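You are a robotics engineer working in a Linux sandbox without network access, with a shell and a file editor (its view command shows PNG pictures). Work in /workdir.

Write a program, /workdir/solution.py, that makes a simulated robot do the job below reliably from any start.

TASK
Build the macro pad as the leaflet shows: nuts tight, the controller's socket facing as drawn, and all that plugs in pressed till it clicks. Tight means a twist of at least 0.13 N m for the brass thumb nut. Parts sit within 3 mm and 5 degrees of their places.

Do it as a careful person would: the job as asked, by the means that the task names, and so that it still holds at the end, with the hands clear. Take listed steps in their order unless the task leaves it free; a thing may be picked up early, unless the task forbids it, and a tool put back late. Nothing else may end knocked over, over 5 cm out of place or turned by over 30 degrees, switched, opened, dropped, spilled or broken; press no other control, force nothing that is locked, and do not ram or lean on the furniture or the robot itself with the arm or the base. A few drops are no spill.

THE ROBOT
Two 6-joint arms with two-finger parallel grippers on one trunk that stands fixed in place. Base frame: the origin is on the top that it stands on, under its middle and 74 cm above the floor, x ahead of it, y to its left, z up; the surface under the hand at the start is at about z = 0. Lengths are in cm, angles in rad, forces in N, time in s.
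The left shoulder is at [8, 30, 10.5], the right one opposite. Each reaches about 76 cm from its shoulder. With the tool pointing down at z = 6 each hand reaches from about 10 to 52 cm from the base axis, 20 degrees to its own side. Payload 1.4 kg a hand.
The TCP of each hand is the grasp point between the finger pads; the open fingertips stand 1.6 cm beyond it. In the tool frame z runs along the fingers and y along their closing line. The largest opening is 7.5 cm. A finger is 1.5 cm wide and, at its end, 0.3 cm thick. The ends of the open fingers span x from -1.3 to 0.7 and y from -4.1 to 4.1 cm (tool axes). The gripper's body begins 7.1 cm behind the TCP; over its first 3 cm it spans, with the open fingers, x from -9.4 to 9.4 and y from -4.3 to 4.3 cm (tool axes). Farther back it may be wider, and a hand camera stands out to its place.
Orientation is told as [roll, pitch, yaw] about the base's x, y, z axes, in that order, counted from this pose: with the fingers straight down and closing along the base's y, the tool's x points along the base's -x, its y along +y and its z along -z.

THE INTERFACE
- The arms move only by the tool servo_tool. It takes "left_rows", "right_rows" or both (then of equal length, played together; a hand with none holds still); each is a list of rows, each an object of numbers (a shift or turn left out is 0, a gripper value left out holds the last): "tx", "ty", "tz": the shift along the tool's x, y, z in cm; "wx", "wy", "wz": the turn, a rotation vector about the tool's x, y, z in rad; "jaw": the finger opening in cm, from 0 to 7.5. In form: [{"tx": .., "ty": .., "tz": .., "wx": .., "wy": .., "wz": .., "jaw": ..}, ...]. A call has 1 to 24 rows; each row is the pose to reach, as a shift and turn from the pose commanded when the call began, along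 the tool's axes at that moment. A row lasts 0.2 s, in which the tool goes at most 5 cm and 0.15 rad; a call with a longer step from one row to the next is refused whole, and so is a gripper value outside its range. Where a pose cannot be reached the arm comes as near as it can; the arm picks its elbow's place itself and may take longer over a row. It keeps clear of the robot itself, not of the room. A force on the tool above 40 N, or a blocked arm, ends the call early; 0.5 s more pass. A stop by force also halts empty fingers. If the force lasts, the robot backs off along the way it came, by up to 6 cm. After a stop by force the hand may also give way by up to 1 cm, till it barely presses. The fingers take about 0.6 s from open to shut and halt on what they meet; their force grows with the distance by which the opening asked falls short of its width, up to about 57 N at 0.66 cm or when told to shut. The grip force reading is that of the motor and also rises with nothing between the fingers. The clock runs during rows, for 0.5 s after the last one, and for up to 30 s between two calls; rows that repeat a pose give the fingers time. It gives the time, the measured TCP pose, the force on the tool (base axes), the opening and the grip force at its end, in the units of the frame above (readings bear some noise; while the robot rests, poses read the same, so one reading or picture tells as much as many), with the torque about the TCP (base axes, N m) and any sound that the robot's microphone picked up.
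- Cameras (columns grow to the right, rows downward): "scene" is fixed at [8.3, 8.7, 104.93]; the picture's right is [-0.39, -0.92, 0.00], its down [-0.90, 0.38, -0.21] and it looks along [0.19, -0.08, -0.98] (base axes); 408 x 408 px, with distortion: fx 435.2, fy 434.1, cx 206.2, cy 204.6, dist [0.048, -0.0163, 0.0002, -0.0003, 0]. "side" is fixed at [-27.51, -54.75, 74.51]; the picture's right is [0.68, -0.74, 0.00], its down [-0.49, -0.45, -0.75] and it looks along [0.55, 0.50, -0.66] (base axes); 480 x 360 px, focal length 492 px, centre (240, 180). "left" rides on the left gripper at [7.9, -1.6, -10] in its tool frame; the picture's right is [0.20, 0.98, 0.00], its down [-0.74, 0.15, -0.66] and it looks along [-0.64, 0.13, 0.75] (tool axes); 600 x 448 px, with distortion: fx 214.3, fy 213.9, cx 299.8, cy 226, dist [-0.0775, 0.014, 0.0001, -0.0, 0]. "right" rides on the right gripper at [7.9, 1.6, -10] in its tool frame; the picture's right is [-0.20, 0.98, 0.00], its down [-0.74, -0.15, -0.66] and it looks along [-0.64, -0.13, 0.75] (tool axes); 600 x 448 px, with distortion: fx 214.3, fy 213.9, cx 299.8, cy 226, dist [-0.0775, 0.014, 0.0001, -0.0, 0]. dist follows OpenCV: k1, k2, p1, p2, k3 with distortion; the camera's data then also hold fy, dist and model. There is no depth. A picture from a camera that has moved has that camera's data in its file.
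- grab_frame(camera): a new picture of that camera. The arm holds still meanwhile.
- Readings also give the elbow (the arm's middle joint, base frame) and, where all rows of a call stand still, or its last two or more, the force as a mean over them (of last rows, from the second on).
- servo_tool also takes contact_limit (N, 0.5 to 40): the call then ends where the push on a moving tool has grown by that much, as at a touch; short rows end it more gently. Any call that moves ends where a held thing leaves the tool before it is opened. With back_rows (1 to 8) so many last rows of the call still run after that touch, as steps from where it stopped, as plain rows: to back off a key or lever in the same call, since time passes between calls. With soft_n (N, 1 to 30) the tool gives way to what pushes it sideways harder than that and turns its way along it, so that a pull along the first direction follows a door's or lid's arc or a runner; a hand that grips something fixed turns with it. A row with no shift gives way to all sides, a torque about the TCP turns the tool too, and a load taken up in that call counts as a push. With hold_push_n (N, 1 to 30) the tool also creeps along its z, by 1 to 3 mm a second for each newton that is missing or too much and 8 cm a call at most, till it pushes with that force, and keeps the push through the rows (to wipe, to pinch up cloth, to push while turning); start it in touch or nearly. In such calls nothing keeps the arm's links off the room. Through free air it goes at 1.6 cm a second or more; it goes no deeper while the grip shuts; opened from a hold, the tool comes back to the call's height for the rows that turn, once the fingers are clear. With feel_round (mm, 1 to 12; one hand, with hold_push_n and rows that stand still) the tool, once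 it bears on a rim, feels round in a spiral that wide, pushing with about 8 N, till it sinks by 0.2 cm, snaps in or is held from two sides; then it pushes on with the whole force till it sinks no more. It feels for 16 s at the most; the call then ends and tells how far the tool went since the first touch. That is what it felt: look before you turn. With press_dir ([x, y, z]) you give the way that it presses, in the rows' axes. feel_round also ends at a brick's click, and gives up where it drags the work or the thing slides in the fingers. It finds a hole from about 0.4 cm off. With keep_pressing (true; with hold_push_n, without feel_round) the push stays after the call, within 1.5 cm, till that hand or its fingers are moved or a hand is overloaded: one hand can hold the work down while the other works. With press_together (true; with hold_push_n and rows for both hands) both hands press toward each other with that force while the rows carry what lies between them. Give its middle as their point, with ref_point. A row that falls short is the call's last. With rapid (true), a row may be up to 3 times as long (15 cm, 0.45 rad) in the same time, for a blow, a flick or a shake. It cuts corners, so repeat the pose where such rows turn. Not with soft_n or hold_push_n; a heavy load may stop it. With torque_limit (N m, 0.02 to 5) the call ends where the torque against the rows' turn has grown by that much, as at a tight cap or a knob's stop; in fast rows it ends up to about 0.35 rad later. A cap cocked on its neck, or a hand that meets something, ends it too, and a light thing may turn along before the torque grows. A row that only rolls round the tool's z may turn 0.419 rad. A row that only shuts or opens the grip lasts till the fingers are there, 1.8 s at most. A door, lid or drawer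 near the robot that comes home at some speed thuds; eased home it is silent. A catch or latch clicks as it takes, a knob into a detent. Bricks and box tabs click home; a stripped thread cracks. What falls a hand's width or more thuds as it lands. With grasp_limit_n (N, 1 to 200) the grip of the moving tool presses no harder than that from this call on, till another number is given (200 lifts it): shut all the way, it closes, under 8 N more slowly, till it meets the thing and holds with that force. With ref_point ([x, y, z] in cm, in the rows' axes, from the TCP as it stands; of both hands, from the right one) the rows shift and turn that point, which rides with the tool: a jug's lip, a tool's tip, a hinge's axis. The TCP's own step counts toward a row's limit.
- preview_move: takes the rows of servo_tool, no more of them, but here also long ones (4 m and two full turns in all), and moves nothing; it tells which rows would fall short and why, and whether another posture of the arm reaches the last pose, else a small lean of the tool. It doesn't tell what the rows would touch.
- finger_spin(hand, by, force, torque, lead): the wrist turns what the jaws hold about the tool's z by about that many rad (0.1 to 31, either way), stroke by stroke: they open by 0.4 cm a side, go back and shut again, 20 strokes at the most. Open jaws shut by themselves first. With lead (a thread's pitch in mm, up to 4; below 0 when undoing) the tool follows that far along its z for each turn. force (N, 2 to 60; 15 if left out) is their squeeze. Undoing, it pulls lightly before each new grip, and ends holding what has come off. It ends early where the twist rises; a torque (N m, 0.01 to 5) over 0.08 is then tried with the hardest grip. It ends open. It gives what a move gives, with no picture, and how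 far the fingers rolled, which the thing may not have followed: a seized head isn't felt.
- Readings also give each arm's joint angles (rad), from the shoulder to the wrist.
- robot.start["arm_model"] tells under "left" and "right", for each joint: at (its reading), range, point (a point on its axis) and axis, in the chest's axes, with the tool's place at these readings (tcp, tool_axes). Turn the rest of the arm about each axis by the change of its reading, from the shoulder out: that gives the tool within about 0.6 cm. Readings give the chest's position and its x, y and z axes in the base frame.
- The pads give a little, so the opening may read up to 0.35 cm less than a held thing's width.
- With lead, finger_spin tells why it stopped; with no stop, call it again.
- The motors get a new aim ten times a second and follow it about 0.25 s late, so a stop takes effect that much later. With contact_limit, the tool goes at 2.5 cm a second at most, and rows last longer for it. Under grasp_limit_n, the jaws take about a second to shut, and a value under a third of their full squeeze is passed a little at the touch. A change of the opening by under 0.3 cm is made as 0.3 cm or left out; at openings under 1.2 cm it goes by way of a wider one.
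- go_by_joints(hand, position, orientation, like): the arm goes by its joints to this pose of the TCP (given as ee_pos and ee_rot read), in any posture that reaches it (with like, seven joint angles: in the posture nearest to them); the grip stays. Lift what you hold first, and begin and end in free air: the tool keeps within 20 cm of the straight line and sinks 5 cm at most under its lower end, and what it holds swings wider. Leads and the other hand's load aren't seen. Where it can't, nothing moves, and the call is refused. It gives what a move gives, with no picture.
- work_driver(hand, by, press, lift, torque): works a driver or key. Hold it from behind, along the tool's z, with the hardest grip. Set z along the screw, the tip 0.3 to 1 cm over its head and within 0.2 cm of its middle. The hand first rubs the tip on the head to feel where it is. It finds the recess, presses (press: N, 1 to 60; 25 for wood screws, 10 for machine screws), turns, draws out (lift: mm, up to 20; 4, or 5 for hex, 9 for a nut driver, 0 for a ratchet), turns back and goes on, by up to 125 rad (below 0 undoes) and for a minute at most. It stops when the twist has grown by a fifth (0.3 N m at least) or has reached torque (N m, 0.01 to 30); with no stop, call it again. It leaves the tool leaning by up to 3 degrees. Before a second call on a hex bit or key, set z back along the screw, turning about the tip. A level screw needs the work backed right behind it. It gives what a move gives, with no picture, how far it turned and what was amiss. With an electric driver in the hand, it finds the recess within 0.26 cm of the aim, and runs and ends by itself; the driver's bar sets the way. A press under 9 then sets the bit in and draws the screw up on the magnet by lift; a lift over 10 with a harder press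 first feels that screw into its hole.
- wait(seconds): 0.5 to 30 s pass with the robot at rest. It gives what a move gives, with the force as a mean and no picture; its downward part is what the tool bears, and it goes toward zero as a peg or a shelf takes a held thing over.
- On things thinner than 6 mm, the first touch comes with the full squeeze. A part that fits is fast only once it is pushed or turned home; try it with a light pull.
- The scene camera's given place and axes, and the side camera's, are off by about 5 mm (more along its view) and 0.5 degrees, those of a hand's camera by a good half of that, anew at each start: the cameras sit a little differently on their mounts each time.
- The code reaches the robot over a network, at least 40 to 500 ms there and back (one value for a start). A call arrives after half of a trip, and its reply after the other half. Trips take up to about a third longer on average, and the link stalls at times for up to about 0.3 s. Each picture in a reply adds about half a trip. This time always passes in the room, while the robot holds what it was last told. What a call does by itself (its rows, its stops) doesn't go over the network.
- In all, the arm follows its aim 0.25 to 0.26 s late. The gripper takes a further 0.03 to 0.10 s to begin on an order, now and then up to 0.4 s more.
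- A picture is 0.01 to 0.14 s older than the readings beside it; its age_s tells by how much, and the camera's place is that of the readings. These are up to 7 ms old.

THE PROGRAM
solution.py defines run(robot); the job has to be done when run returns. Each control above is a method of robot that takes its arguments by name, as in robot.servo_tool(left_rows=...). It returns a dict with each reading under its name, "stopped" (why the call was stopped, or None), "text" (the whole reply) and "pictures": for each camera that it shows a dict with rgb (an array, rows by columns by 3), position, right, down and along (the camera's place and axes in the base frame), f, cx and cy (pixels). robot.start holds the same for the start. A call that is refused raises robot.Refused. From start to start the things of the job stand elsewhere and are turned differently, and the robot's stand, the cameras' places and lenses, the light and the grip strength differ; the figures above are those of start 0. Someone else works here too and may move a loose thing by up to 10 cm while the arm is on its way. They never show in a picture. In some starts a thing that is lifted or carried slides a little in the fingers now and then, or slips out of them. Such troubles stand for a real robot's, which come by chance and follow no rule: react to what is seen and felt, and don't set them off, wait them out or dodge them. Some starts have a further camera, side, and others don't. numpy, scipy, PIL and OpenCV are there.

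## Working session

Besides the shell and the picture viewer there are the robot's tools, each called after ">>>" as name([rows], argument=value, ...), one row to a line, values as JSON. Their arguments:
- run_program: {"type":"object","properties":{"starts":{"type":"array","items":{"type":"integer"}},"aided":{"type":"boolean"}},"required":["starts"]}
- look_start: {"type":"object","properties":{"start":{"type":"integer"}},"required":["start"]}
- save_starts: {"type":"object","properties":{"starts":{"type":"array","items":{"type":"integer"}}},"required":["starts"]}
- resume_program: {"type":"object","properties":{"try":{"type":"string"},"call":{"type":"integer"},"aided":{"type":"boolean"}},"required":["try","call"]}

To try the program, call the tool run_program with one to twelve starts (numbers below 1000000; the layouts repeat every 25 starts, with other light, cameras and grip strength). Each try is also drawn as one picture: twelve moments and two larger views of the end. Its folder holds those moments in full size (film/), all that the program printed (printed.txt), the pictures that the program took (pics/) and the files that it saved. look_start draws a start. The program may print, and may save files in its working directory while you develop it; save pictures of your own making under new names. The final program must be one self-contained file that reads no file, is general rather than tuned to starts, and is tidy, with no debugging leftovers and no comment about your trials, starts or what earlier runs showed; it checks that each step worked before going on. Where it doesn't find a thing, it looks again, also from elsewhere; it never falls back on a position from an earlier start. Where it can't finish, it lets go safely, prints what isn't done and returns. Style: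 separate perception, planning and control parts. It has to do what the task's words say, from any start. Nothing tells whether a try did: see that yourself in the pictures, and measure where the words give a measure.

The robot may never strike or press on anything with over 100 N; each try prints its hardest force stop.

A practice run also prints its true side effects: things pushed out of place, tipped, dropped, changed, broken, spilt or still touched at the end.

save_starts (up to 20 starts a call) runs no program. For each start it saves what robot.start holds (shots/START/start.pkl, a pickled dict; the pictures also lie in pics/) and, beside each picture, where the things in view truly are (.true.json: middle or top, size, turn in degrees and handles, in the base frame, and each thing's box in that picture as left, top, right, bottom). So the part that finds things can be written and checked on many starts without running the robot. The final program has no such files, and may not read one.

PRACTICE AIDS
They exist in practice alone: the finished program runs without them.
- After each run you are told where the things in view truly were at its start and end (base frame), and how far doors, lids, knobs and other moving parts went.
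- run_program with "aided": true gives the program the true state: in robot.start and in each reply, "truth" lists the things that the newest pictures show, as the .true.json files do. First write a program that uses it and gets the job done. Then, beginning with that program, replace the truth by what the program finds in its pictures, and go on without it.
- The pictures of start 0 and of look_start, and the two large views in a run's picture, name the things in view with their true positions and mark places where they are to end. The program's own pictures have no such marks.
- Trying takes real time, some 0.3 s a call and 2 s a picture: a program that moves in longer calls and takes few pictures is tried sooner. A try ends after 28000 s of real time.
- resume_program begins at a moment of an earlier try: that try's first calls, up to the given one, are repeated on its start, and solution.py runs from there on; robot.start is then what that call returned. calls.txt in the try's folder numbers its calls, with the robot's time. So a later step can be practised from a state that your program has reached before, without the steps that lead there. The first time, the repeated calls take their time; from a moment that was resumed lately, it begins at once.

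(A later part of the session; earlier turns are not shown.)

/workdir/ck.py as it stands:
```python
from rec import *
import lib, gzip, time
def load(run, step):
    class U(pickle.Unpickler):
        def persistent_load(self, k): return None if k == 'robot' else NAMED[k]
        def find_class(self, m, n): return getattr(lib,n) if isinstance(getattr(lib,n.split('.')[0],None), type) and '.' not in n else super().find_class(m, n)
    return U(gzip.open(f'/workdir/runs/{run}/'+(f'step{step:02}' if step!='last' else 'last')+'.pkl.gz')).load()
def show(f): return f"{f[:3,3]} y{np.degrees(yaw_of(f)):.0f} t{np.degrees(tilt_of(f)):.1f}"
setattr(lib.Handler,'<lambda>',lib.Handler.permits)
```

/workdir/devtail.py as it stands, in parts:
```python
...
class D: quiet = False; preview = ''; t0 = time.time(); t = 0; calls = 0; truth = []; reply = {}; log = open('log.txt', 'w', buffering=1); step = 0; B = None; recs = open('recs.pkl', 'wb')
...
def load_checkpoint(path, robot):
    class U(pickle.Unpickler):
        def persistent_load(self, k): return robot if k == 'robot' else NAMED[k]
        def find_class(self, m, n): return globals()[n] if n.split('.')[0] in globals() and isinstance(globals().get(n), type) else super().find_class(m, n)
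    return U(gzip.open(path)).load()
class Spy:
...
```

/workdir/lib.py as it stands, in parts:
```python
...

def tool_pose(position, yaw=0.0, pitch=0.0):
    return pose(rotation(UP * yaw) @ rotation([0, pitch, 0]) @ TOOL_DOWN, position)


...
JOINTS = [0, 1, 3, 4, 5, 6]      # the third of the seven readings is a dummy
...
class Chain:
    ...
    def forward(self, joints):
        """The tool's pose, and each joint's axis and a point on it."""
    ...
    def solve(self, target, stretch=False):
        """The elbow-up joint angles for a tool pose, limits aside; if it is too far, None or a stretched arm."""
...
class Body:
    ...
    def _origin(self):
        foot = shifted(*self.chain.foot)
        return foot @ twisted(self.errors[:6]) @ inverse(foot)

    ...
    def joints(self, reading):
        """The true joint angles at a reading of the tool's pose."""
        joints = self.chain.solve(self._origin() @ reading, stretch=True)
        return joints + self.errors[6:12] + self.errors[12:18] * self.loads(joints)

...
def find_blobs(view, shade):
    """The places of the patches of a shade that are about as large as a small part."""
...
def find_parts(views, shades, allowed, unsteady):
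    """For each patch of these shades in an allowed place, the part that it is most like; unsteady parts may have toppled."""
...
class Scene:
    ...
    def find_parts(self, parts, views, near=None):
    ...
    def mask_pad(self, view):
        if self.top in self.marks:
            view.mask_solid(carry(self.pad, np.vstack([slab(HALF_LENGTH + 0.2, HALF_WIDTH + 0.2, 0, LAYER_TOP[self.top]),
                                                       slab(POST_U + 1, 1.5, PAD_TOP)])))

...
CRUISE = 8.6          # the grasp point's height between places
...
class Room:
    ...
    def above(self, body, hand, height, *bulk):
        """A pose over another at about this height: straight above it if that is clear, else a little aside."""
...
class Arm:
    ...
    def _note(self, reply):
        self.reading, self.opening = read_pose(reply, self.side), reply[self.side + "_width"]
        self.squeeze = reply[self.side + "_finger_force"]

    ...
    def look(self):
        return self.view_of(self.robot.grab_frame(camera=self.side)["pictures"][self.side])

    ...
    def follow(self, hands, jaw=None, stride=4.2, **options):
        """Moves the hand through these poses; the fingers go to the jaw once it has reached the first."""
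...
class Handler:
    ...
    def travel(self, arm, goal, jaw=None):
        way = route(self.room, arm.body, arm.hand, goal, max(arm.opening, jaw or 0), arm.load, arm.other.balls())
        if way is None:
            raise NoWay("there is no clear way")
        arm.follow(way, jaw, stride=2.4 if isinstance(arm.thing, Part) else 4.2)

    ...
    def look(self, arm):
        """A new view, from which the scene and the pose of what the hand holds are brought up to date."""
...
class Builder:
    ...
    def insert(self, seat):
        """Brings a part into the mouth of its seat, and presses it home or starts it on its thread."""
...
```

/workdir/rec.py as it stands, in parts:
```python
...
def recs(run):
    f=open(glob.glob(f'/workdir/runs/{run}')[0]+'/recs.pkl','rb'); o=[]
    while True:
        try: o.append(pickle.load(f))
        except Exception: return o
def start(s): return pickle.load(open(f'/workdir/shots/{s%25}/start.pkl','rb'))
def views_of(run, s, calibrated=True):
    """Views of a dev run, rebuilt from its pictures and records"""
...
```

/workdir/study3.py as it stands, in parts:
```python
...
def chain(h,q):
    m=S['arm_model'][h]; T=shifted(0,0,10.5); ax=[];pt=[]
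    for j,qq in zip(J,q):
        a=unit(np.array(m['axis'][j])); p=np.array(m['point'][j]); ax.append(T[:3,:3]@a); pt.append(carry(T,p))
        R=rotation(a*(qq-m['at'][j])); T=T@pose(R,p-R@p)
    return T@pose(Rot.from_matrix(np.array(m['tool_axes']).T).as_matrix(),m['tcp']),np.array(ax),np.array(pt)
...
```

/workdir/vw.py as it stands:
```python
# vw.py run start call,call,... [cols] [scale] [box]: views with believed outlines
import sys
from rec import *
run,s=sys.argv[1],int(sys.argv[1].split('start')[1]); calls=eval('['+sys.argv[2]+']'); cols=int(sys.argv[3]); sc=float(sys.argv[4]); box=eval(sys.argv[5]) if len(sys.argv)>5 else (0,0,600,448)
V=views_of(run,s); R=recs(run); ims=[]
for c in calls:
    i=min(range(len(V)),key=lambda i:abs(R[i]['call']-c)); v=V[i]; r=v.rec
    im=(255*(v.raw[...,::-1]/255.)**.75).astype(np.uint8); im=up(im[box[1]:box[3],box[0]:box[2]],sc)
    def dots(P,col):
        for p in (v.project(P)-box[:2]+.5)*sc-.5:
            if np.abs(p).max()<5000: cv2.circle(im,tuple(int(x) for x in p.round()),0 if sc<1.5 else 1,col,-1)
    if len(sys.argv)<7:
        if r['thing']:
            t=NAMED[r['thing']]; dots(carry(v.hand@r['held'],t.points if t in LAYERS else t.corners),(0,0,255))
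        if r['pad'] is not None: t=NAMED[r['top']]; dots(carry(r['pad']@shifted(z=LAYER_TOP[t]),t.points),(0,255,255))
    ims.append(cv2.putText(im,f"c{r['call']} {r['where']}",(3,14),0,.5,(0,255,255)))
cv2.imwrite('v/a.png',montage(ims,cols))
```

View /workdir/v/a.png

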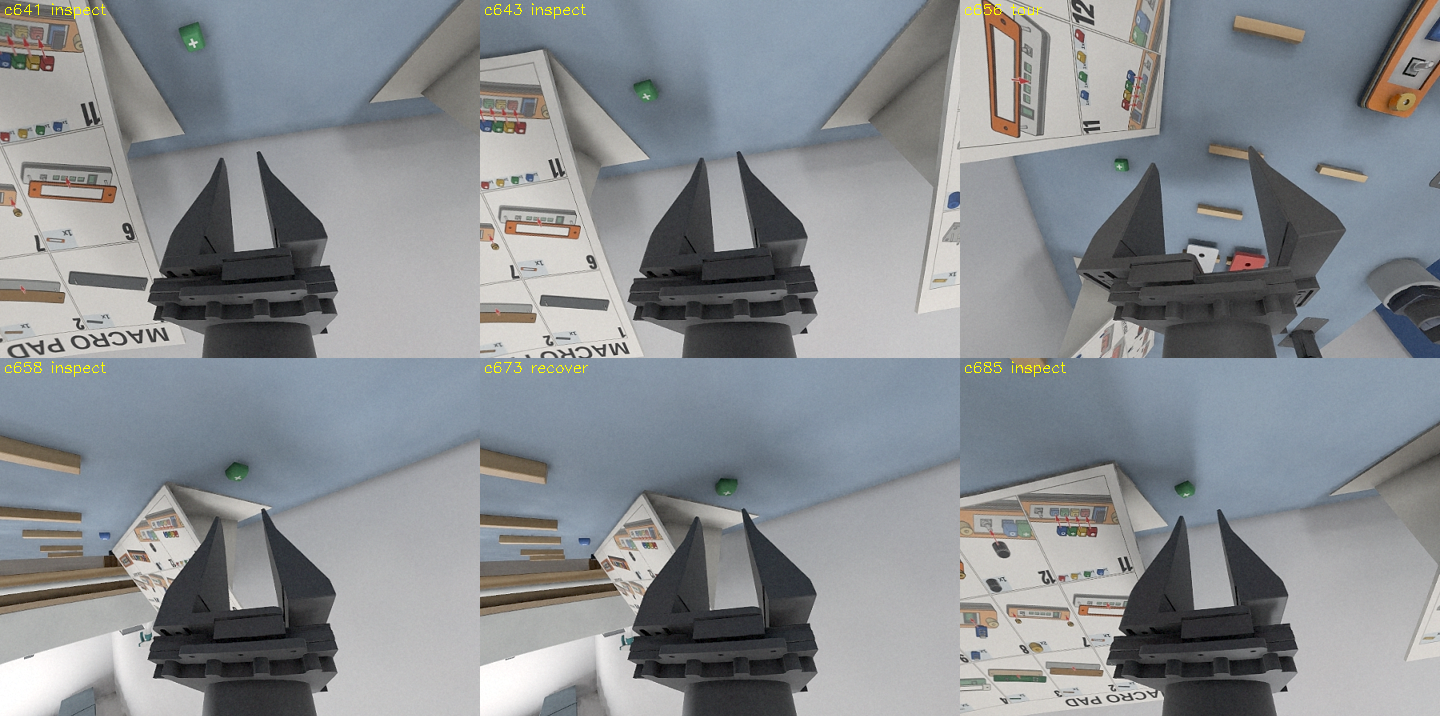

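```bash
cd /workdir; cat src/30_view.py | sed -n 1,150p; cat rec.py; cat > tmp/t5.py <<'E'
import sys; sys.path.insert(0,'/workdir')
from ck import *
B=load('062_start76',20); S=B.scene
print(S.leaflets[:, 0].astype(int).tolist(), S.leaflets[0])
V=views_of('062_start76',76); R=recs('062_start76')
for c in (641,643,694,712,714,784):
    v=V[[r['call'] for r in R].index(c)]
    print(c, show(v.hand), find_blobs(v,'green'))
    S.mask_pad(v); print('  masked', find_blobs(v,'green'))
    print('  ', [(f.part.name,f.score,show(f.frame)) for f in find_parts([v],['green'],lambda x,y:x>50,[])])
E
python3 tmp/t5.py
```

```text
# ================================================================ perception: pictures

TABLE_RGB = np.array([95.0, 105.0, 115.0])      # every picture is balanced to give the table this colour
BARE, TAKEN = 1, 2                              # what a pixel shows: the table, or something on it
ROUND = np.linspace(0, 2 * math.pi, 16, endpoint=False)

# A finger, as corners of slices across it: x from, x to, thickness, z.
WIDE_OPEN, FINGERTIP = 7.5, 1.56
FINGER_SLICES = ((-0.55, 0.61, 0.28, FINGERTIP), (-2.53, 0.69, 0.65, -0.9), (-6.2, 0.8, 2.6, -5.3), (-7.0, 0.8, 2.6, -7.0))


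def finger_corners(opening, side):
    return np.array([(x, side * (opening / 2 + y), z) for far, near, thick, z in FINGER_SLICES
                     for x in (far, near) for y in (0, thick)])


def box_corners(xs, ys, zs):
    return np.array([(x, y, z) for x in xs for y in ys for z in zs], float)


class Lens:
    def __init__(self, picture):
        self.focal = np.array([picture["f"], picture.get("fy", picture["f"])])
        self.middle = np.array([picture["cx"], picture["cy"]])
        self.bend = np.array(picture.get("dist", [0.0] * 5))[:2]
        self.height, self.width = picture["rgb"].shape[:2]

    def _stretch(self, flat):
        square = np.minimum((flat * flat).sum(-1, keepdims=True), 4.0)
        return 1 + self.bend[0] * square + self.bend[1] * square ** 2

    def project(self, points):
        """Pixels of points in the camera's frame; what lies behind it lands far outside."""
        flat = points[..., :2] / np.maximum(points[..., 2:], 1e-2)
        return flat * self._stretch(flat) * self.focal + self.middle

    def rays(self, pixels):
        bent = (np.asarray(pixels, float) - self.middle) / self.focal
        flat = bent
        for _ in range(8):
            flat = bent / self._stretch(flat)
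        return np.concatenate([flat, np.ones_like(flat[..., :1])], -1)


def sample(image, pixels, method=cv2.INTER_LINEAR, border=cv2.BORDER_REPLICATE):
    """The image's values at pixels of any array shape."""
    grid = np.clip(pixels, -1e4, 1e4).astype(np.float32)
    shape = grid.shape[:-1]
    if grid.ndim != 3:
        grid = grid.reshape(-1, 1, 2)
    return cv2.remap(image, grid, None, method, borderMode=border).reshape(shape + image.shape[2:])


def tones(rgb):
    """Brightness, warmth (red over blue) and greenness, as logarithms; the table's are all 0."""
    r, g, b = np.moveaxis(np.log((rgb + 10) / (TABLE_RGB + 10).astype(np.float32)), -1, 0)
    return np.stack([(r + g + b) / 3, r - b, g - (r + b) / 2], -1)


def hue(rgb):
    """Blueness and greenness, as logarithms."""
    r, g, b = np.moveaxis(np.log(rgb), -1, 0)
    return np.stack([b - r, g - (r + b) / 2], -1)


def fill_hull(image, pixels, value):
    if len(pixels) > 2:
        corners = np.round(np.clip(pixels, -2000, 2000) * 8).astype(np.int32)
        cv2.fillConvexPoly(image, cv2.convexHull(corners), value, shift=3)


def beside_gripper(lens, body, opening, *held):
    """The pixels of a hand's camera that its own gripper, and the solids that it holds, leave free."""
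    to_camera = inverse(body.camera_in_hand())
    solids = [box_corners((-8, -0.1), (-4.7, 4.7), (-6.9, -9.5)), box_corners((-8, -1), (-4, 4), (-9, -15)), *held]
    for side in (-1, 1):
        corners = finger_corners(opening, side)
        solids += [corners[i:i + 8] for i in (0, 4, 8)]
    free = np.ones((lens.height, lens.width), np.uint8)
    for corners in solids:
        fill_hull(free, lens.project(carry(to_camera, corners)), 0)
    return free


class View:
    """A picture of a hand's camera, with the arm's state when it was taken."""

    def __init__(self, picture, body, reading, opening, robot_balls=(), last_table=None):
        self.body, self.reading, self.opening = body, reading, opening
        self.lens = Lens(picture)
        self.raw = picture["rgb"]
        self.robot_balls = robot_balls
        self.shows_load = False      # whether what the hand holds was made out in it
        self.update()
        self.mask_robot()
        self.table = self._table_colour(last_table)

    def update(self):
        """Takes up the arm's latest calibration."""
        self.hand = self.body.hand(self.reading)
        self.camera = self.hand @ self.body.camera_in_hand()

    def mask_robot(self):
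        self.free = beside_gripper(self.lens, self.body, self.opening)
        self.forget()
        for ball in self.robot_balls:
            middle = carry(inverse(self.camera), ball[:3])
            if middle[2] > 0.3 * ball[3] and norm(middle) > 1.2 * ball[3]:
                first = unit(cross(middle, [1.0, 0.1, 0]))
                second = unit(cross(middle, first))
                rim = middle + ball[3] * (np.outer(np.cos(ROUND), first) + np.outer(np.sin(ROUND), second))
                fill_hull(self.free, self.lens.project(rim[rim[:, 2] > 0.5]), 0)

    def mask_solid(self, corners):
        """Leaves out what a convex thing hides."""
        fill_hull(self.free, self.project(corners), 0)
        self.forget("clearance", "ground")

    def _table_colour(self, last):
        """The table's colour in this picture: near the last one if that is known, else the bluest of the common colours."""
        small = cv2.resize(self.raw, None, fx=0.25, fy=0.25, interpolation=cv2.INTER_AREA).astype(float) + 1
        rgb = small[(cv2.resize(self.free, small.shape[1::-1], interpolation=cv2.INTER_NEAREST) > 0) & (small[..., 1] > 45)]
        if last is None:
            counts, blues, greens = np.histogram2d(*hue(rgb).T, [np.arange(-0.2, 0.8, 0.01), np.arange(-0.2, 0.2, 0.01)])
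            counts = cv2.GaussianBlur(counts, (0, 0), 1.5)
            blue, green = np.argwhere((counts == cv2.dilate(counts, np.ones((13, 13)))) & (counts > 0.4 * counts.max()))[-1]
            return np.median(rgb[(np.abs(hue(rgb) - [blues[blue], greens[green]]) < 0.04).all(1)], 0)
        like = (np.abs(hue(rgb) - hue(last)) < 0.04).all(1)
        return np.median(rgb[like], 0) if like.sum() > 0.05 * small[..., 0].size else last

    def rgb(self):
        return cv2.GaussianBlur(self.raw.astype(np.float32), (0, 0), 0.7) * (TABLE_RGB / self.table).astype(np.float32)

    def tones(self):
        return tones(cv2.GaussianBlur(self.rgb, (0, 0), 0.7))

    def clearance(self):
        """Each pixel's distance from the gripper and from the picture's border."""
        framed = cv2.copyMakeBorder(self.free, 1, 1, 1, 1, cv2.BORDER_CONSTANT, value=0)
        return cv2.distanceTransform(framed, cv2.DIST_L2, 3)[1:-1, 1:-1]

    def ground(self):
        """For each pixel BARE, TAKEN, or 0 if it does not tell."""
        bare, shown = table_like(self.tones), self.clearance > 3
        return sum(value * cv2.erode((where & shown).astype(np.uint8), np.ones((2, 2))) for value, where in ((BARE, bare), (TAKEN, ~bare)))

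from lib import *
from dev import *
np.set_printoptions(suppress=True,linewidth=200,precision=2)
NAMED={t.name:t for t in LAYERS+PARTS}; NAMED.update({f'{p.name}#{i}': t for p in PARTS for i, t in enumerate(p.toppled)})
def recs(run):
    f=open(glob.glob(f'/workdir/runs/{run}')[0]+'/recs.pkl','rb'); o=[]
    while True:
        try: o.append(pickle.load(f))
        except Exception: return o
def start(s): return pickle.load(open(f'/workdir/shots/{s%25}/start.pkl','rb'))
def views_of(run, s, calibrated=True):
    """Views of a dev run, rebuilt from its pictures and records"""
    d=glob.glob(f'/workdir/runs/{run}')[0]; R=recs(run); S=start(s)
    fs=sorted((f[:-4] for f in glob.glob(d+'/pics/*.png') if not f.split('/')[-1].startswith('000')),key=lambda f:int(f.split('/')[-1].split('_')[0]))
    B={k:Body(k,S) for k in ('left','right')}; out=[]
    class Lazy:
        def __len__(s): return min(len(R),len(fs))
        def __getitem__(s,i):
            if i>=len(s): raise IndexError
            r=R[i]; b=Body(r['side'],S); b.errors=r['errors']; b.mount=r['mount']; assert fs[i].endswith(r['side'])
            v=View(loadpic(fs[i]),b,r['reading'],r['opening'],r['balls'],r['table']); v.rec=r; v.file=fs[i]; return v
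    return Lazy()
[62, 62, 62, 62, 62, 62, 62, 62, 62, 58, 50, 50, 50, 50, 50, 50, 50, 50, 50, 50, 50, 50, 50, 50, 50, 50, 50, 50, 50, 50, 50, 50, 50, 50, 50, 50, 50, 50, 50, 50, 50, 50, 50, 50, 50, 50, 50, 50, 50, 50, 50, 50, 50, 62, 62, 62, 62, 62, 62, 62, 62, 62, 62, 62, 62, 62, 62, 62, 62, 62, 62, 62, 62, 62, 62, 62, 62, 62, 62, 62, 62, 62, 62, 62, 62, 48, 48, 48, 48, 48, 48, 48, 48, 48, 48, 48, 48, 48, 48, 48, 48, 48, 48, 48, 48, 48, 47, 47, 47, 47, 47, 47, 47, 47, 47, 47, 47, 47, 47, 47, 47, 47, 47] [ 62. -73.]
641 [ 55.43 -13.06   6.6 ] y-173 t157.4 [[ 49.02 -15.12   0.75]
 [ 48.83 -26.4    0.75]
 [ 54.09 -31.39   0.75]]
  masked [[ 49.02 -15.12   0.75]
 [ 48.83 -26.4    0.75]
 [ 54.09 -31.39   0.75]]
   []
643 [54.35 -9.08  8.14] y-173 t153.5 [[ 52.47 -14.5    0.75]
 [ 53.57 -30.14   0.75]
 [ 63.49 -40.95   0.75]]
  masked [[ 52.47 -14.5    0.75]
 [ 53.57 -30.14   0.75]
 [ 63.49 -40.95   0.75]]
   [('green switch', np.float64(0.9265580098128604), '[ 52.51 -14.54   0.  ] y6 t0.0')]
694 [ 55.11 -12.73   6.05] y134 t139.9 [[ 52.46 -11.89   0.75]]
  masked [[ 52.46 -11.89   0.75]]
   [('green switch', np.float64(0.6779805889898249), '[ 52.69 -12.     0.  ] y30 t0.0')]
712 [ 56.3  -13.4    7.36] y-51 t148.0 [[ 53.92 -17.35   0.75]]
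  masked [[ 53.92 -17.35   0.75]]
   [('green switch', np.float64(0.8105378220001058), '[ 53.83 -17.33   0.  ] y23 t0.0')]
714 [ 55.66 -11.71   8.05] y-52 t147.8 [[ 54.12 -16.78   0.75]]
  masked [[ 54.12 -16.78   0.75]]
   [('green switch', np.float64(0.9265452753846865), '[ 54.12 -16.78   0.  ] y23 t0.0')]
784 [ 54.04 -12.84   6.43] y134 t140.0 [[ 52.74 -12.65   0.75]]
  masked [[ 52.74 -12.65   0.75]]
   [('green switch', np.float64(0.8186829685132228), '[ 52.8  -12.77   0.  ] y34 t0.0')]
```

```bash
cd /workdir; cat > tmp/t5.py <<'E'
import sys; sys.path.insert(0,'/workdir')
from ck import *
V=views_of('062_start76',76); R=recs('062_start76')
for c in (641,643,658,685,690,694,696,712,714,784):
    v=V[[r['call'] for r in R].index(c)]
    j=v.body.joints(v.reading); j0=v.body.chain.solve(v.body._origin()@v.reading); j1=v.body.chain.solve(v.reading)
    print(c, 'hand',show(v.hand), 'reading',show(v.reading), j, j0, j1, json.load(open(v.file+'.json')).get('age_s'))
print(v.body.errors, v.body.chain.limits)
E
python3 tmp/t5.py; sed -n 636,646p runs/062_start76/calls.txt | cut -c1-200
```

```text
641 hand [ 55.43 -13.06   6.6 ] y-173 t157.4 reading [ 55.6  -13.76   6.18] y-173 t162.2 [0.34 0.87 0.83 1.06 1.66 0.2 ] [0.34 0.85 0.83 1.15 1.68 0.2 ] [0.33 1.06 0.46 1.32 1.67 0.19] 0.087
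643 hand [54.35 -9.08  8.14] y-173 t153.5 reading [54.68 -9.91  7.62] y-173 t158.2 [0.42 0.8  0.9  0.99 1.68 0.27] [0.42 0.79 0.9  1.08 1.71 0.27] [0.41 0.96 0.62 1.21 1.69 0.26] 0.091
658 hand [ 52.64 -12.27   7.3 ] y142 t139.6 reading [ 53.08 -13.21   6.92] y146 t140.8 [0.5  0.68 1.17 0.94 2.2  1.04] [0.5  0.67 1.17 1.04 2.23 1.04] [0.48 0.78 1.01 1.09 2.21 1.03] 0.087
685 hand [ 51.21 -14.2    6.69] y-175 t141.7 reading [ 51.65 -14.82   5.62] y-175 t146.6 [0.36 0.4  1.68 0.41 1.69 0.21] [0.36 0.39 1.67 0.5  1.71 0.22] [0.35 0.48 1.56 0.53 1.7  0.21] 0.095
690 hand [ 52.58 -13.18   3.82] y137 t141.8 reading [ 52.91 -14.12   3.87] y140 t141.5 [0.49 0.9  0.91 1.22 2.23 1.25] [0.48 0.89 0.91 1.31 2.26 1.25] [0.47 1.04 0.65 1.42 2.24 1.23] 0.08
694 hand [ 55.11 -12.73   6.05] y134 t139.9 reading [ 55.47 -13.66   5.92] y137 t140.2 [0.48 0.93 0.78 1.22 2.24 1.22] [0.47 0.92 0.77 1.32 2.27 1.22] [0.46 1.17 0.32 1.52 2.26 1.21] 0.097
696 hand [ 54.28 -11.18   6.5 ] y133 t139.9 reading [ 54.69 -12.17   6.4 ] y137 t140.1 [0.51 0.92 0.77 1.25 2.25 1.26] [0.51 0.91 0.77 1.34 2.27 1.26] [0.49 1.16 0.31 1.55 2.26 1.25] 0.081
712 hand [ 56.3  -13.4    7.36] y-51 t148.0 reading [ 57.   -14.24   7.41] y-48 t147.6 [ 0.56  0.97  0.8   1.27  2.12 -1.72] [ 0.55  0.95  0.8   1.37  2.15 -1.72] [ 0.54  1.16  0.43  1.53  2.14 -1.74] 0.081
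714 hand [ 55.66 -11.71   8.05] y-52 t147.8 reading [ 56.41 -12.6    8.11] y-49 t147.6 [ 0.59  0.96  0.79  1.28  2.12 -1.68] [ 0.59  0.95  0.78  1.38  2.15 -1.68] [ 0.57  1.16  0.4   1.55  2.14 -1.7 ] 0.083
784 hand [ 54.04 -12.84   6.43] y134 t140.0 reading [ 54.41 -13.8    6.32] y137 t140.2 [0.48 0.88 0.86 1.21 2.25 1.23] [0.48 0.87 0.85 1.31 2.27 1.24] [0.47 1.04 0.56 1.43 2.26 1.22] 0.083
[-1.82 -0.51  0.05 -0.   -0.02  0.    0.   -0.   -0.   -0.1  -0.02 -0.    0.    0.    0.    0.01  0.01 -0.   -0.04  0.01 -0.08  0.    0.   -0.  ] [[-2.58  3.02]
 [-1.54  2.06]
 [ 0.03  3.05]
 [-1.54  1.54]
 [ 0.03  3.11]
 [-2.06  2.06]]
636 917.5 s servo_tool
637 918.5 s servo_tool
638 919.7 s servo_tool
639 925.3 s servo_tool
640 926.1 s servo_tool
641 926.1 s grab_frame
642 927.2 s servo_tool
643 927.2 s grab_frame
644 928.8 s servo_tool
645 930.2 s servo_tool
646 930.9 s servo_tool
```

```bash
cd /workdir; cat > tmp/t5.py <<'E'
import sys; sys.path.insert(0,'/workdir')
from ck import *
V=views_of('062_start76',76); R=recs('062_start76')
for c in (641,643,658,685,690,694,696,712,714,784):
    v=V[[r['call'] for r in R].index(c)]
    J=json.load(open(v.file+'.json')); cam=v.reading@v.body.mount
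    print(c, v.file[-14:], np.array(J['position'])-cam[:3,3], np.degrees(np.arccos(np.array(J['along'])@cam[:3,2])).round(1), np.array(J['along'])-cam[:3,2])
print(J)
E
python3 tmp/t5.py; python3 - <<'E'
import pickle
S=pickle.load(open('/workdir/shots/1/start.pkl','rb')); print([k for k in S]); print(S['arm_model']['right']); print(S['right_ee_pos'], S.get('right_joint angles'), S['chest position'])
E
```

```text
641 pics/693_right [-0.28  0.09 -0.11] 0.2 [-0.  0. -0.]
643 pics/695_right [-0.23  0.05  0.3 ] 0.5 [0.   0.   0.01]
658 pics/710_right [-0.2   0.16 -0.02] 0.4 [0. 0. 0.]
685 pics/738_right [-0.29  0.03  0.01] nan [-0. -0. -0.]
690 pics/743_right [0.08 0.27 0.3 ] 0.6 [ 0.  0. -0.]
694 pics/747_right [-0.1   0.09  0.17] 0.7 [-0. -0. -0.]
696 pics/749_right [-0.15  0.19 -0.04] 0.4 [-0. -0. -0.]
712 pics/765_right [-0.05 -0.18  0.09] 0.1 [-0. -0. -0.]
714 pics/767_right [-0.11 -0.18  0.41] nan [ 0.01  0.   -0.  ]
784 pics/839_right [0.07 0.15 0.06] 0.3 [-0. -0. -0.]
{'position': [47.61, -3.4, 8.95], 'right': [0.8377, 0.5455, 0.0285], 'down': [0.0632, -0.1485, 0.9869], 'along': [0.5425, -0.8249, -0.1588], 'f': 214.3, 'cx': 299.8, 'cy': 226.0, 'fy': 213.9, 'dist': [-0.0775, 0.014, 0.0001, -0.0, 0], 'model': 'radial', 'age_s': 0.083}
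['stopped', 'text', 't', 'left_ee_pos', 'left_ee_rot', 'left_contact_force', 'left_torque', 'left_width', 'left_finger_force', 'left_joint angles', 'left_elbow', 'right_ee_pos', 'right_ee_rot', 'right_contact_force', 'right_torque', 'right_width', 'right_finger_force', 'right_joint angles', 'right_elbow', 'chest position', 'chest axes', 'pictures', 'arm_model']
{'at': [0.00646, 0.46356, 0.0, 1.25088, 1.45613, 1.56591, 0.00628], 'range': [[-2.58309, 3.01942], [-1.53589, 2.05949], [0.0, 0.0], [0.03491, 3.05433], [-1.53589, 1.53589], [0.03491, 3.10669], [-2.05949, 2.05949]], 'point': [[6.0, -30.0, -4.09], [8.0, -29.98, 0.0], [8.0, -29.98, 0.0], [19.8, -29.91, 23.62], [44.91, -29.74, 26.05], [48.64, -29.72, 18.54], [44.59, -29.73, 15.13]], 'axis': [[0.0, 0.0, 1.0], [-0.0065, 1.0, 0.0], [0.0, 0.0, 0.0], [-0.0065, 1.0, 0.0], [-0.0065, 1.0, 0.0], [-0.9996, -0.0065, 0.0289], [-0.029, 0.0047, -0.9996]], 'slides': [False, False, False, False, False, False, False], 'tcp': [39.82, -29.67, 2.16], 'tool_axes': [[-0.9996, -0.0001, 0.029], [0.0, 1.0, 0.0047], [-0.029, 0.0047, -0.9996]]}
[39.81, -29.67, 12.66] [0.007, 0.464, 0.0, 1.251, 1.456, 1.566, 0.007] [-0.0, 0.0, 10.51]
  print(c, v.file[-14:], np.array(J['position'])-cam[:3,3], np.degrees(np.arccos(np.array(J['along'])@cam[:3,2])).round(1), np.array(J['along'])-cam[:3,2])
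```

```bash
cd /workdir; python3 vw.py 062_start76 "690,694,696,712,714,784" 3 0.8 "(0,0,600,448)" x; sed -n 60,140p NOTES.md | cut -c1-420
```

```text
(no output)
```

View /workdir/v/a.png

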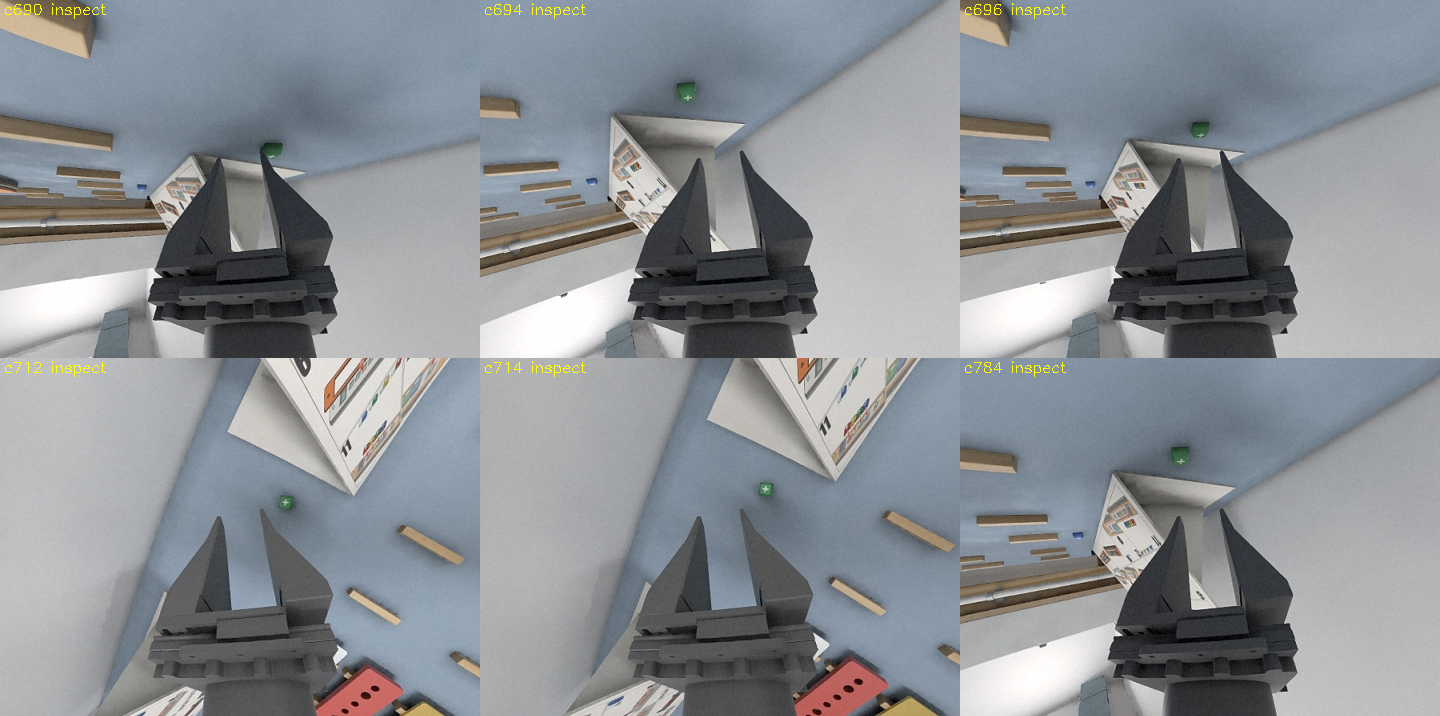

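```bash
cd /workdir; cat mkexp.sh; cat > tmp/exp13.py <<'E'
def run(robot):
    spy = Spy(robot); D.B = B = load_checkpoint('/workdir/runs/062_start76/step01.pkl.gz', spy); r = spy.wait(seconds=.5)
    for arm in B.handler.arms: arm._note(r); arm.stuck = False
    H = B.handler; arm = H.right
    R = [];f = open('/workdir/runs/062_start76/recs.pkl','rb')
    while True:
        try: R.append(pickle.load(f))
        except Exception: break
    R = {r['call']: r for r in R}
    def report(tag):
        for k in range(2):
            v = arm.look(); b = find_blobs(v, 'green'); b = b[(b[:,0] > 45) & (b[:,1] > -19)]
            j = np.array(D.reply['right_joint angles'])[JOINTS]
            print(tag, k, show(arm.reading), 'q', j, 'q0', arm.body.chain.solve(arm.body._origin() @ arm.reading, True), 'fk', (arm.body.chain.forward(j)[0] - arm.reading)[:3, 3], 'cap', b[:1, :2], D.reply['right_contact_force'])
            r = spy.wait(seconds=1.0); arm._note(r)
    H.travel(arm, arm.body.hand(R[685]['reading']))
    report('685')
    for c in (641, 643, 658, 784, 694, 696):
        hand = arm.body.hand(R[c]['reading'])
        try:
            arm.follow([H.room.above(arm.body, hand, CRUISE, 3.0), hand])
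        except Trouble as t: print(t)
        report(str(c))
E
./mkexp.sh < tmp/exp13.py
```

```text
#!/bin/bash
# ./mkexp.sh < code  (code defines run(robot), with all of prog's names)
cd /workdir; ./build.sh || exit 1; d=/workdir/snap/$(date +%H%M%S); mkdir -p $d
(cat lib.py devtail.py; cat) > $d/prog.py
echo "import sys; sys.path.insert(0,'$d')
from prog import run" > solution.py; rm -f tmp/stop; cd tmp; python3 -c "import sys; sys.path.insert(0,'..'); import solution"
```

>>> run_program(starts=[76])

```text
start 76: the program ran to its end; ended at 36 s after 38 calls; force stops 0; side effects: none; picture: runs/063_start76/film.png
truly, at the start (base frame, cm): macro pad base middle [24.2, -38.0, 1.6], turned -90.0 degrees; cork sheet middle [39.6, -38.0, 1.3], turned -90.0 degrees; green circuit board middle [9.4, -57.4, 1.7], turned -27.0 degrees; white spacer middle [39.1, -61.6, 1.3], turned -88.0 degrees; macro pad switch plate middle [22.8, -13.6, 1.4], turned -89.0 degrees; orange top frame middle [39.6, -14.5, 1.4], turned -90.0 degrees; brass thumb nut middle [30.1, -34.1, 0.7], turned -126.0 degrees; brass thumb nut middle [31.0, -17.6, 0.7], turned 25.0 degrees; blue controller board middle [5.6, -52.1, 0.6], turned 99.0 degrees; small display middle [30.5, -63.3, 0.5], turned -53.0 degrees; red key switch middle [28.7, -21.8, 0.8], turned -55.0 degrees; yellow key switch middle [33.4, -42.1, 0.8], turned 131.0 degrees; green key switch middle [17.6, -40.5, 0.8], turned -159.0 degrees; blue key switch middle [24.0, -61.4, 0.8], turned 139.0 degrees; red keycap middle [15.6, -10.4, 0.6], turned -38.0 degrees; yellow keycap middle [31.6, -28.7, 0.6], turned 50.0 degrees
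truly, at the end (base frame, cm): macro pad base middle [24.2, -38.0, 1.6], turned -90.0 degrees; cork sheet middle [39.6, -38.0, 1.3], turned -90.0 degrees; green circuit board middle [9.4, -57.4, 1.7], turned -27.0 degrees; white spacer middle [39.1, -61.6, 1.3], turned -88.0 degrees; macro pad switch plate middle [22.8, -13.6, 1.4], turned -89.0 degrees; orange top frame middle [39.6, -14.5, 1.4], turned -90.0 degrees; brass thumb nut middle [30.1, -34.1, 0.7], turned -126.0 degrees; brass thumb nut middle [31.0, -17.6, 0.7], turned 25.0 degrees; blue controller board middle [5.6, -52.1, 0.6], turned 99.0 degrees; small display middle [30.5, -63.3, 0.5], turned -53.0 degrees; red key switch middle [28.7, -21.8, 0.8], turned -55.0 degrees; yellow key switch middle [33.4, -42.1, 0.8], turned 131.0 degrees; green key switch middle [17.6, -40.5, 0.8], turned -159.0 degrees; blue key switch middle [24.0, -61.4, 0.8], turned 139.0 degrees; red keycap middle [15.6, -10.4, 0.6], turned -38.0 degrees; yellow keycap middle [31.6, -28.7, 0.6], turned 50.0 degrees
685 0 [ 51.67 -14.85   5.96] y-175 t146.4 q [0.34 0.47 1.56 0.54 1.7  0.21] q0 [0.36 0.38 1.67 0.5  1.71 0.22] fk [-0.06 -0.04 -0.07] cap [[ 54.93 -14.69]] [0.6, 0.6, 1.1]
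685 1 [ 51.66 -14.84   5.99] y-175 t146.4 q [0.35 0.47 1.56 0.54 1.7  0.21] q0 [0.36 0.38 1.67 0.5  1.71 0.22] fk [-0.07  0.05 -0.01] cap [[ 55.02 -14.68]] [0.1, 0.3, -0.4]
641 0 [ 55.39 -13.84   5.37] y-173 t163.5 q [0.33 1.1  0.43 1.35 1.67 0.2 ] q0 [0.34 0.87 0.83 1.16 1.68 0.2 ] fk [-0.02  0.02 -0.  ] cap [[ 49.85 -15.17]] [5.0, 0.9, 1.7]
641 1 [ 55.51 -13.83   5.06] y-173 t163.8 q [0.33 1.12 0.4  1.36 1.67 0.2 ] q0 [0.34 0.88 0.82 1.16 1.68 0.2 ] fk [-0.04  0.03 -0.03] cap [[ 48.74 -15.33]] [2.6, 1.0, -0.4]
643 0 [55.03 -9.79  9.76] y-173 t154.7 q [0.41 0.89 0.67 1.16 1.68 0.25] q0 [0.42 0.73 0.94 1.04 1.7  0.26] fk [-0.01 -0.01 -0.02] cap [[ 64.2 -14.4]] [-5.1, -2.3, -1.8]
643 1 [ 54.45 -10.03   8.07] y-172 t157.7 q [0.41 0.92 0.67 1.18 1.69 0.26] q0 [0.42 0.76 0.94 1.06 1.7  0.26] fk [0.01 0.01 0.08] cap [[ 57.9  -14.46]] [-3.1, -1.3, -1.2]
658 0 [ 52.66 -13.49   6.76] y146 t141.0 q [0.48 0.78 1.02 1.1  2.21 1.03] q0 [0.5  0.67 1.19 1.04 2.23 1.05] fk [-0.01  0.03  0.02] cap [[ 55.58 -14.42]] [-2.2, -1.9, -0.7]
658 1 [ 52.85 -13.44   7.03] y146 t140.8 q [0.48 0.78 1.01 1.1  2.21 1.03] q0 [0.5  0.67 1.18 1.04 2.23 1.05] fk [ 0.01 -0.02  0.05] cap [[ 55.48 -14.46]] [-2.5, -2.0, -1.3]
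784 0 [ 54.51 -13.44   5.94] y138 t140.4 q [0.47 1.1  0.46 1.48 2.25 1.22] q0 [0.49 0.89 0.83 1.32 2.27 1.24] fk [ 0.01 -0.05  0.  ] cap [[ 52.   -12.58]] [0.2, 0.7, 1.0]
784 1 [ 54.63 -13.46   5.44] y139 t140.5 q [0.47 1.11 0.46 1.48 2.25 1.22] q0 [0.49 0.91 0.82 1.31 2.27 1.23] fk [-0.01  0.02  0.07] cap [[ 53.97 -13.26]] [3.4, 1.8, 0.6]
694 0 [ 56.24 -13.4    7.17] y135 t139.6 q [0.46 1.16 0.3  1.5  2.26 1.21] q0 [0.47 0.89 0.78 1.28 2.27 1.23] fk [-0.    0.02  0.03] cap [[ 54.55 -13.41]] [0.1, 0.6, 0.9]
694 1 [ 56.06 -13.47   6.87] y135 t139.7 q [0.46 1.15 0.31 1.5  2.26 1.21] q0 [0.47 0.89 0.79 1.28 2.27 1.22] fk [0.03 0.03 0.06] cap [[ 57.96 -14.87]] [1.3, 0.9, 0.0]
696 0 [ 55.7  -13.38   6.98] y136 t139.8 q [0.46 1.15 0.33 1.51 2.26 1.21] q0 [0.48 0.89 0.79 1.3  2.27 1.23] fk [-0.   -0.03  0.02] cap [[ 58.05 -14.68]] [1.9, 1.2, 0.2]
696 1 [ 55.66 -13.45   6.86] y136 t139.8 q [0.46 1.15 0.33 1.51 2.26 1.21] q0 [0.48 0.9  0.79 1.3  2.27 1.23] fk [ 0.    0.03 -0.01] cap [[ 58.08 -14.71]] [0.0, 0.2, 0.3]
```

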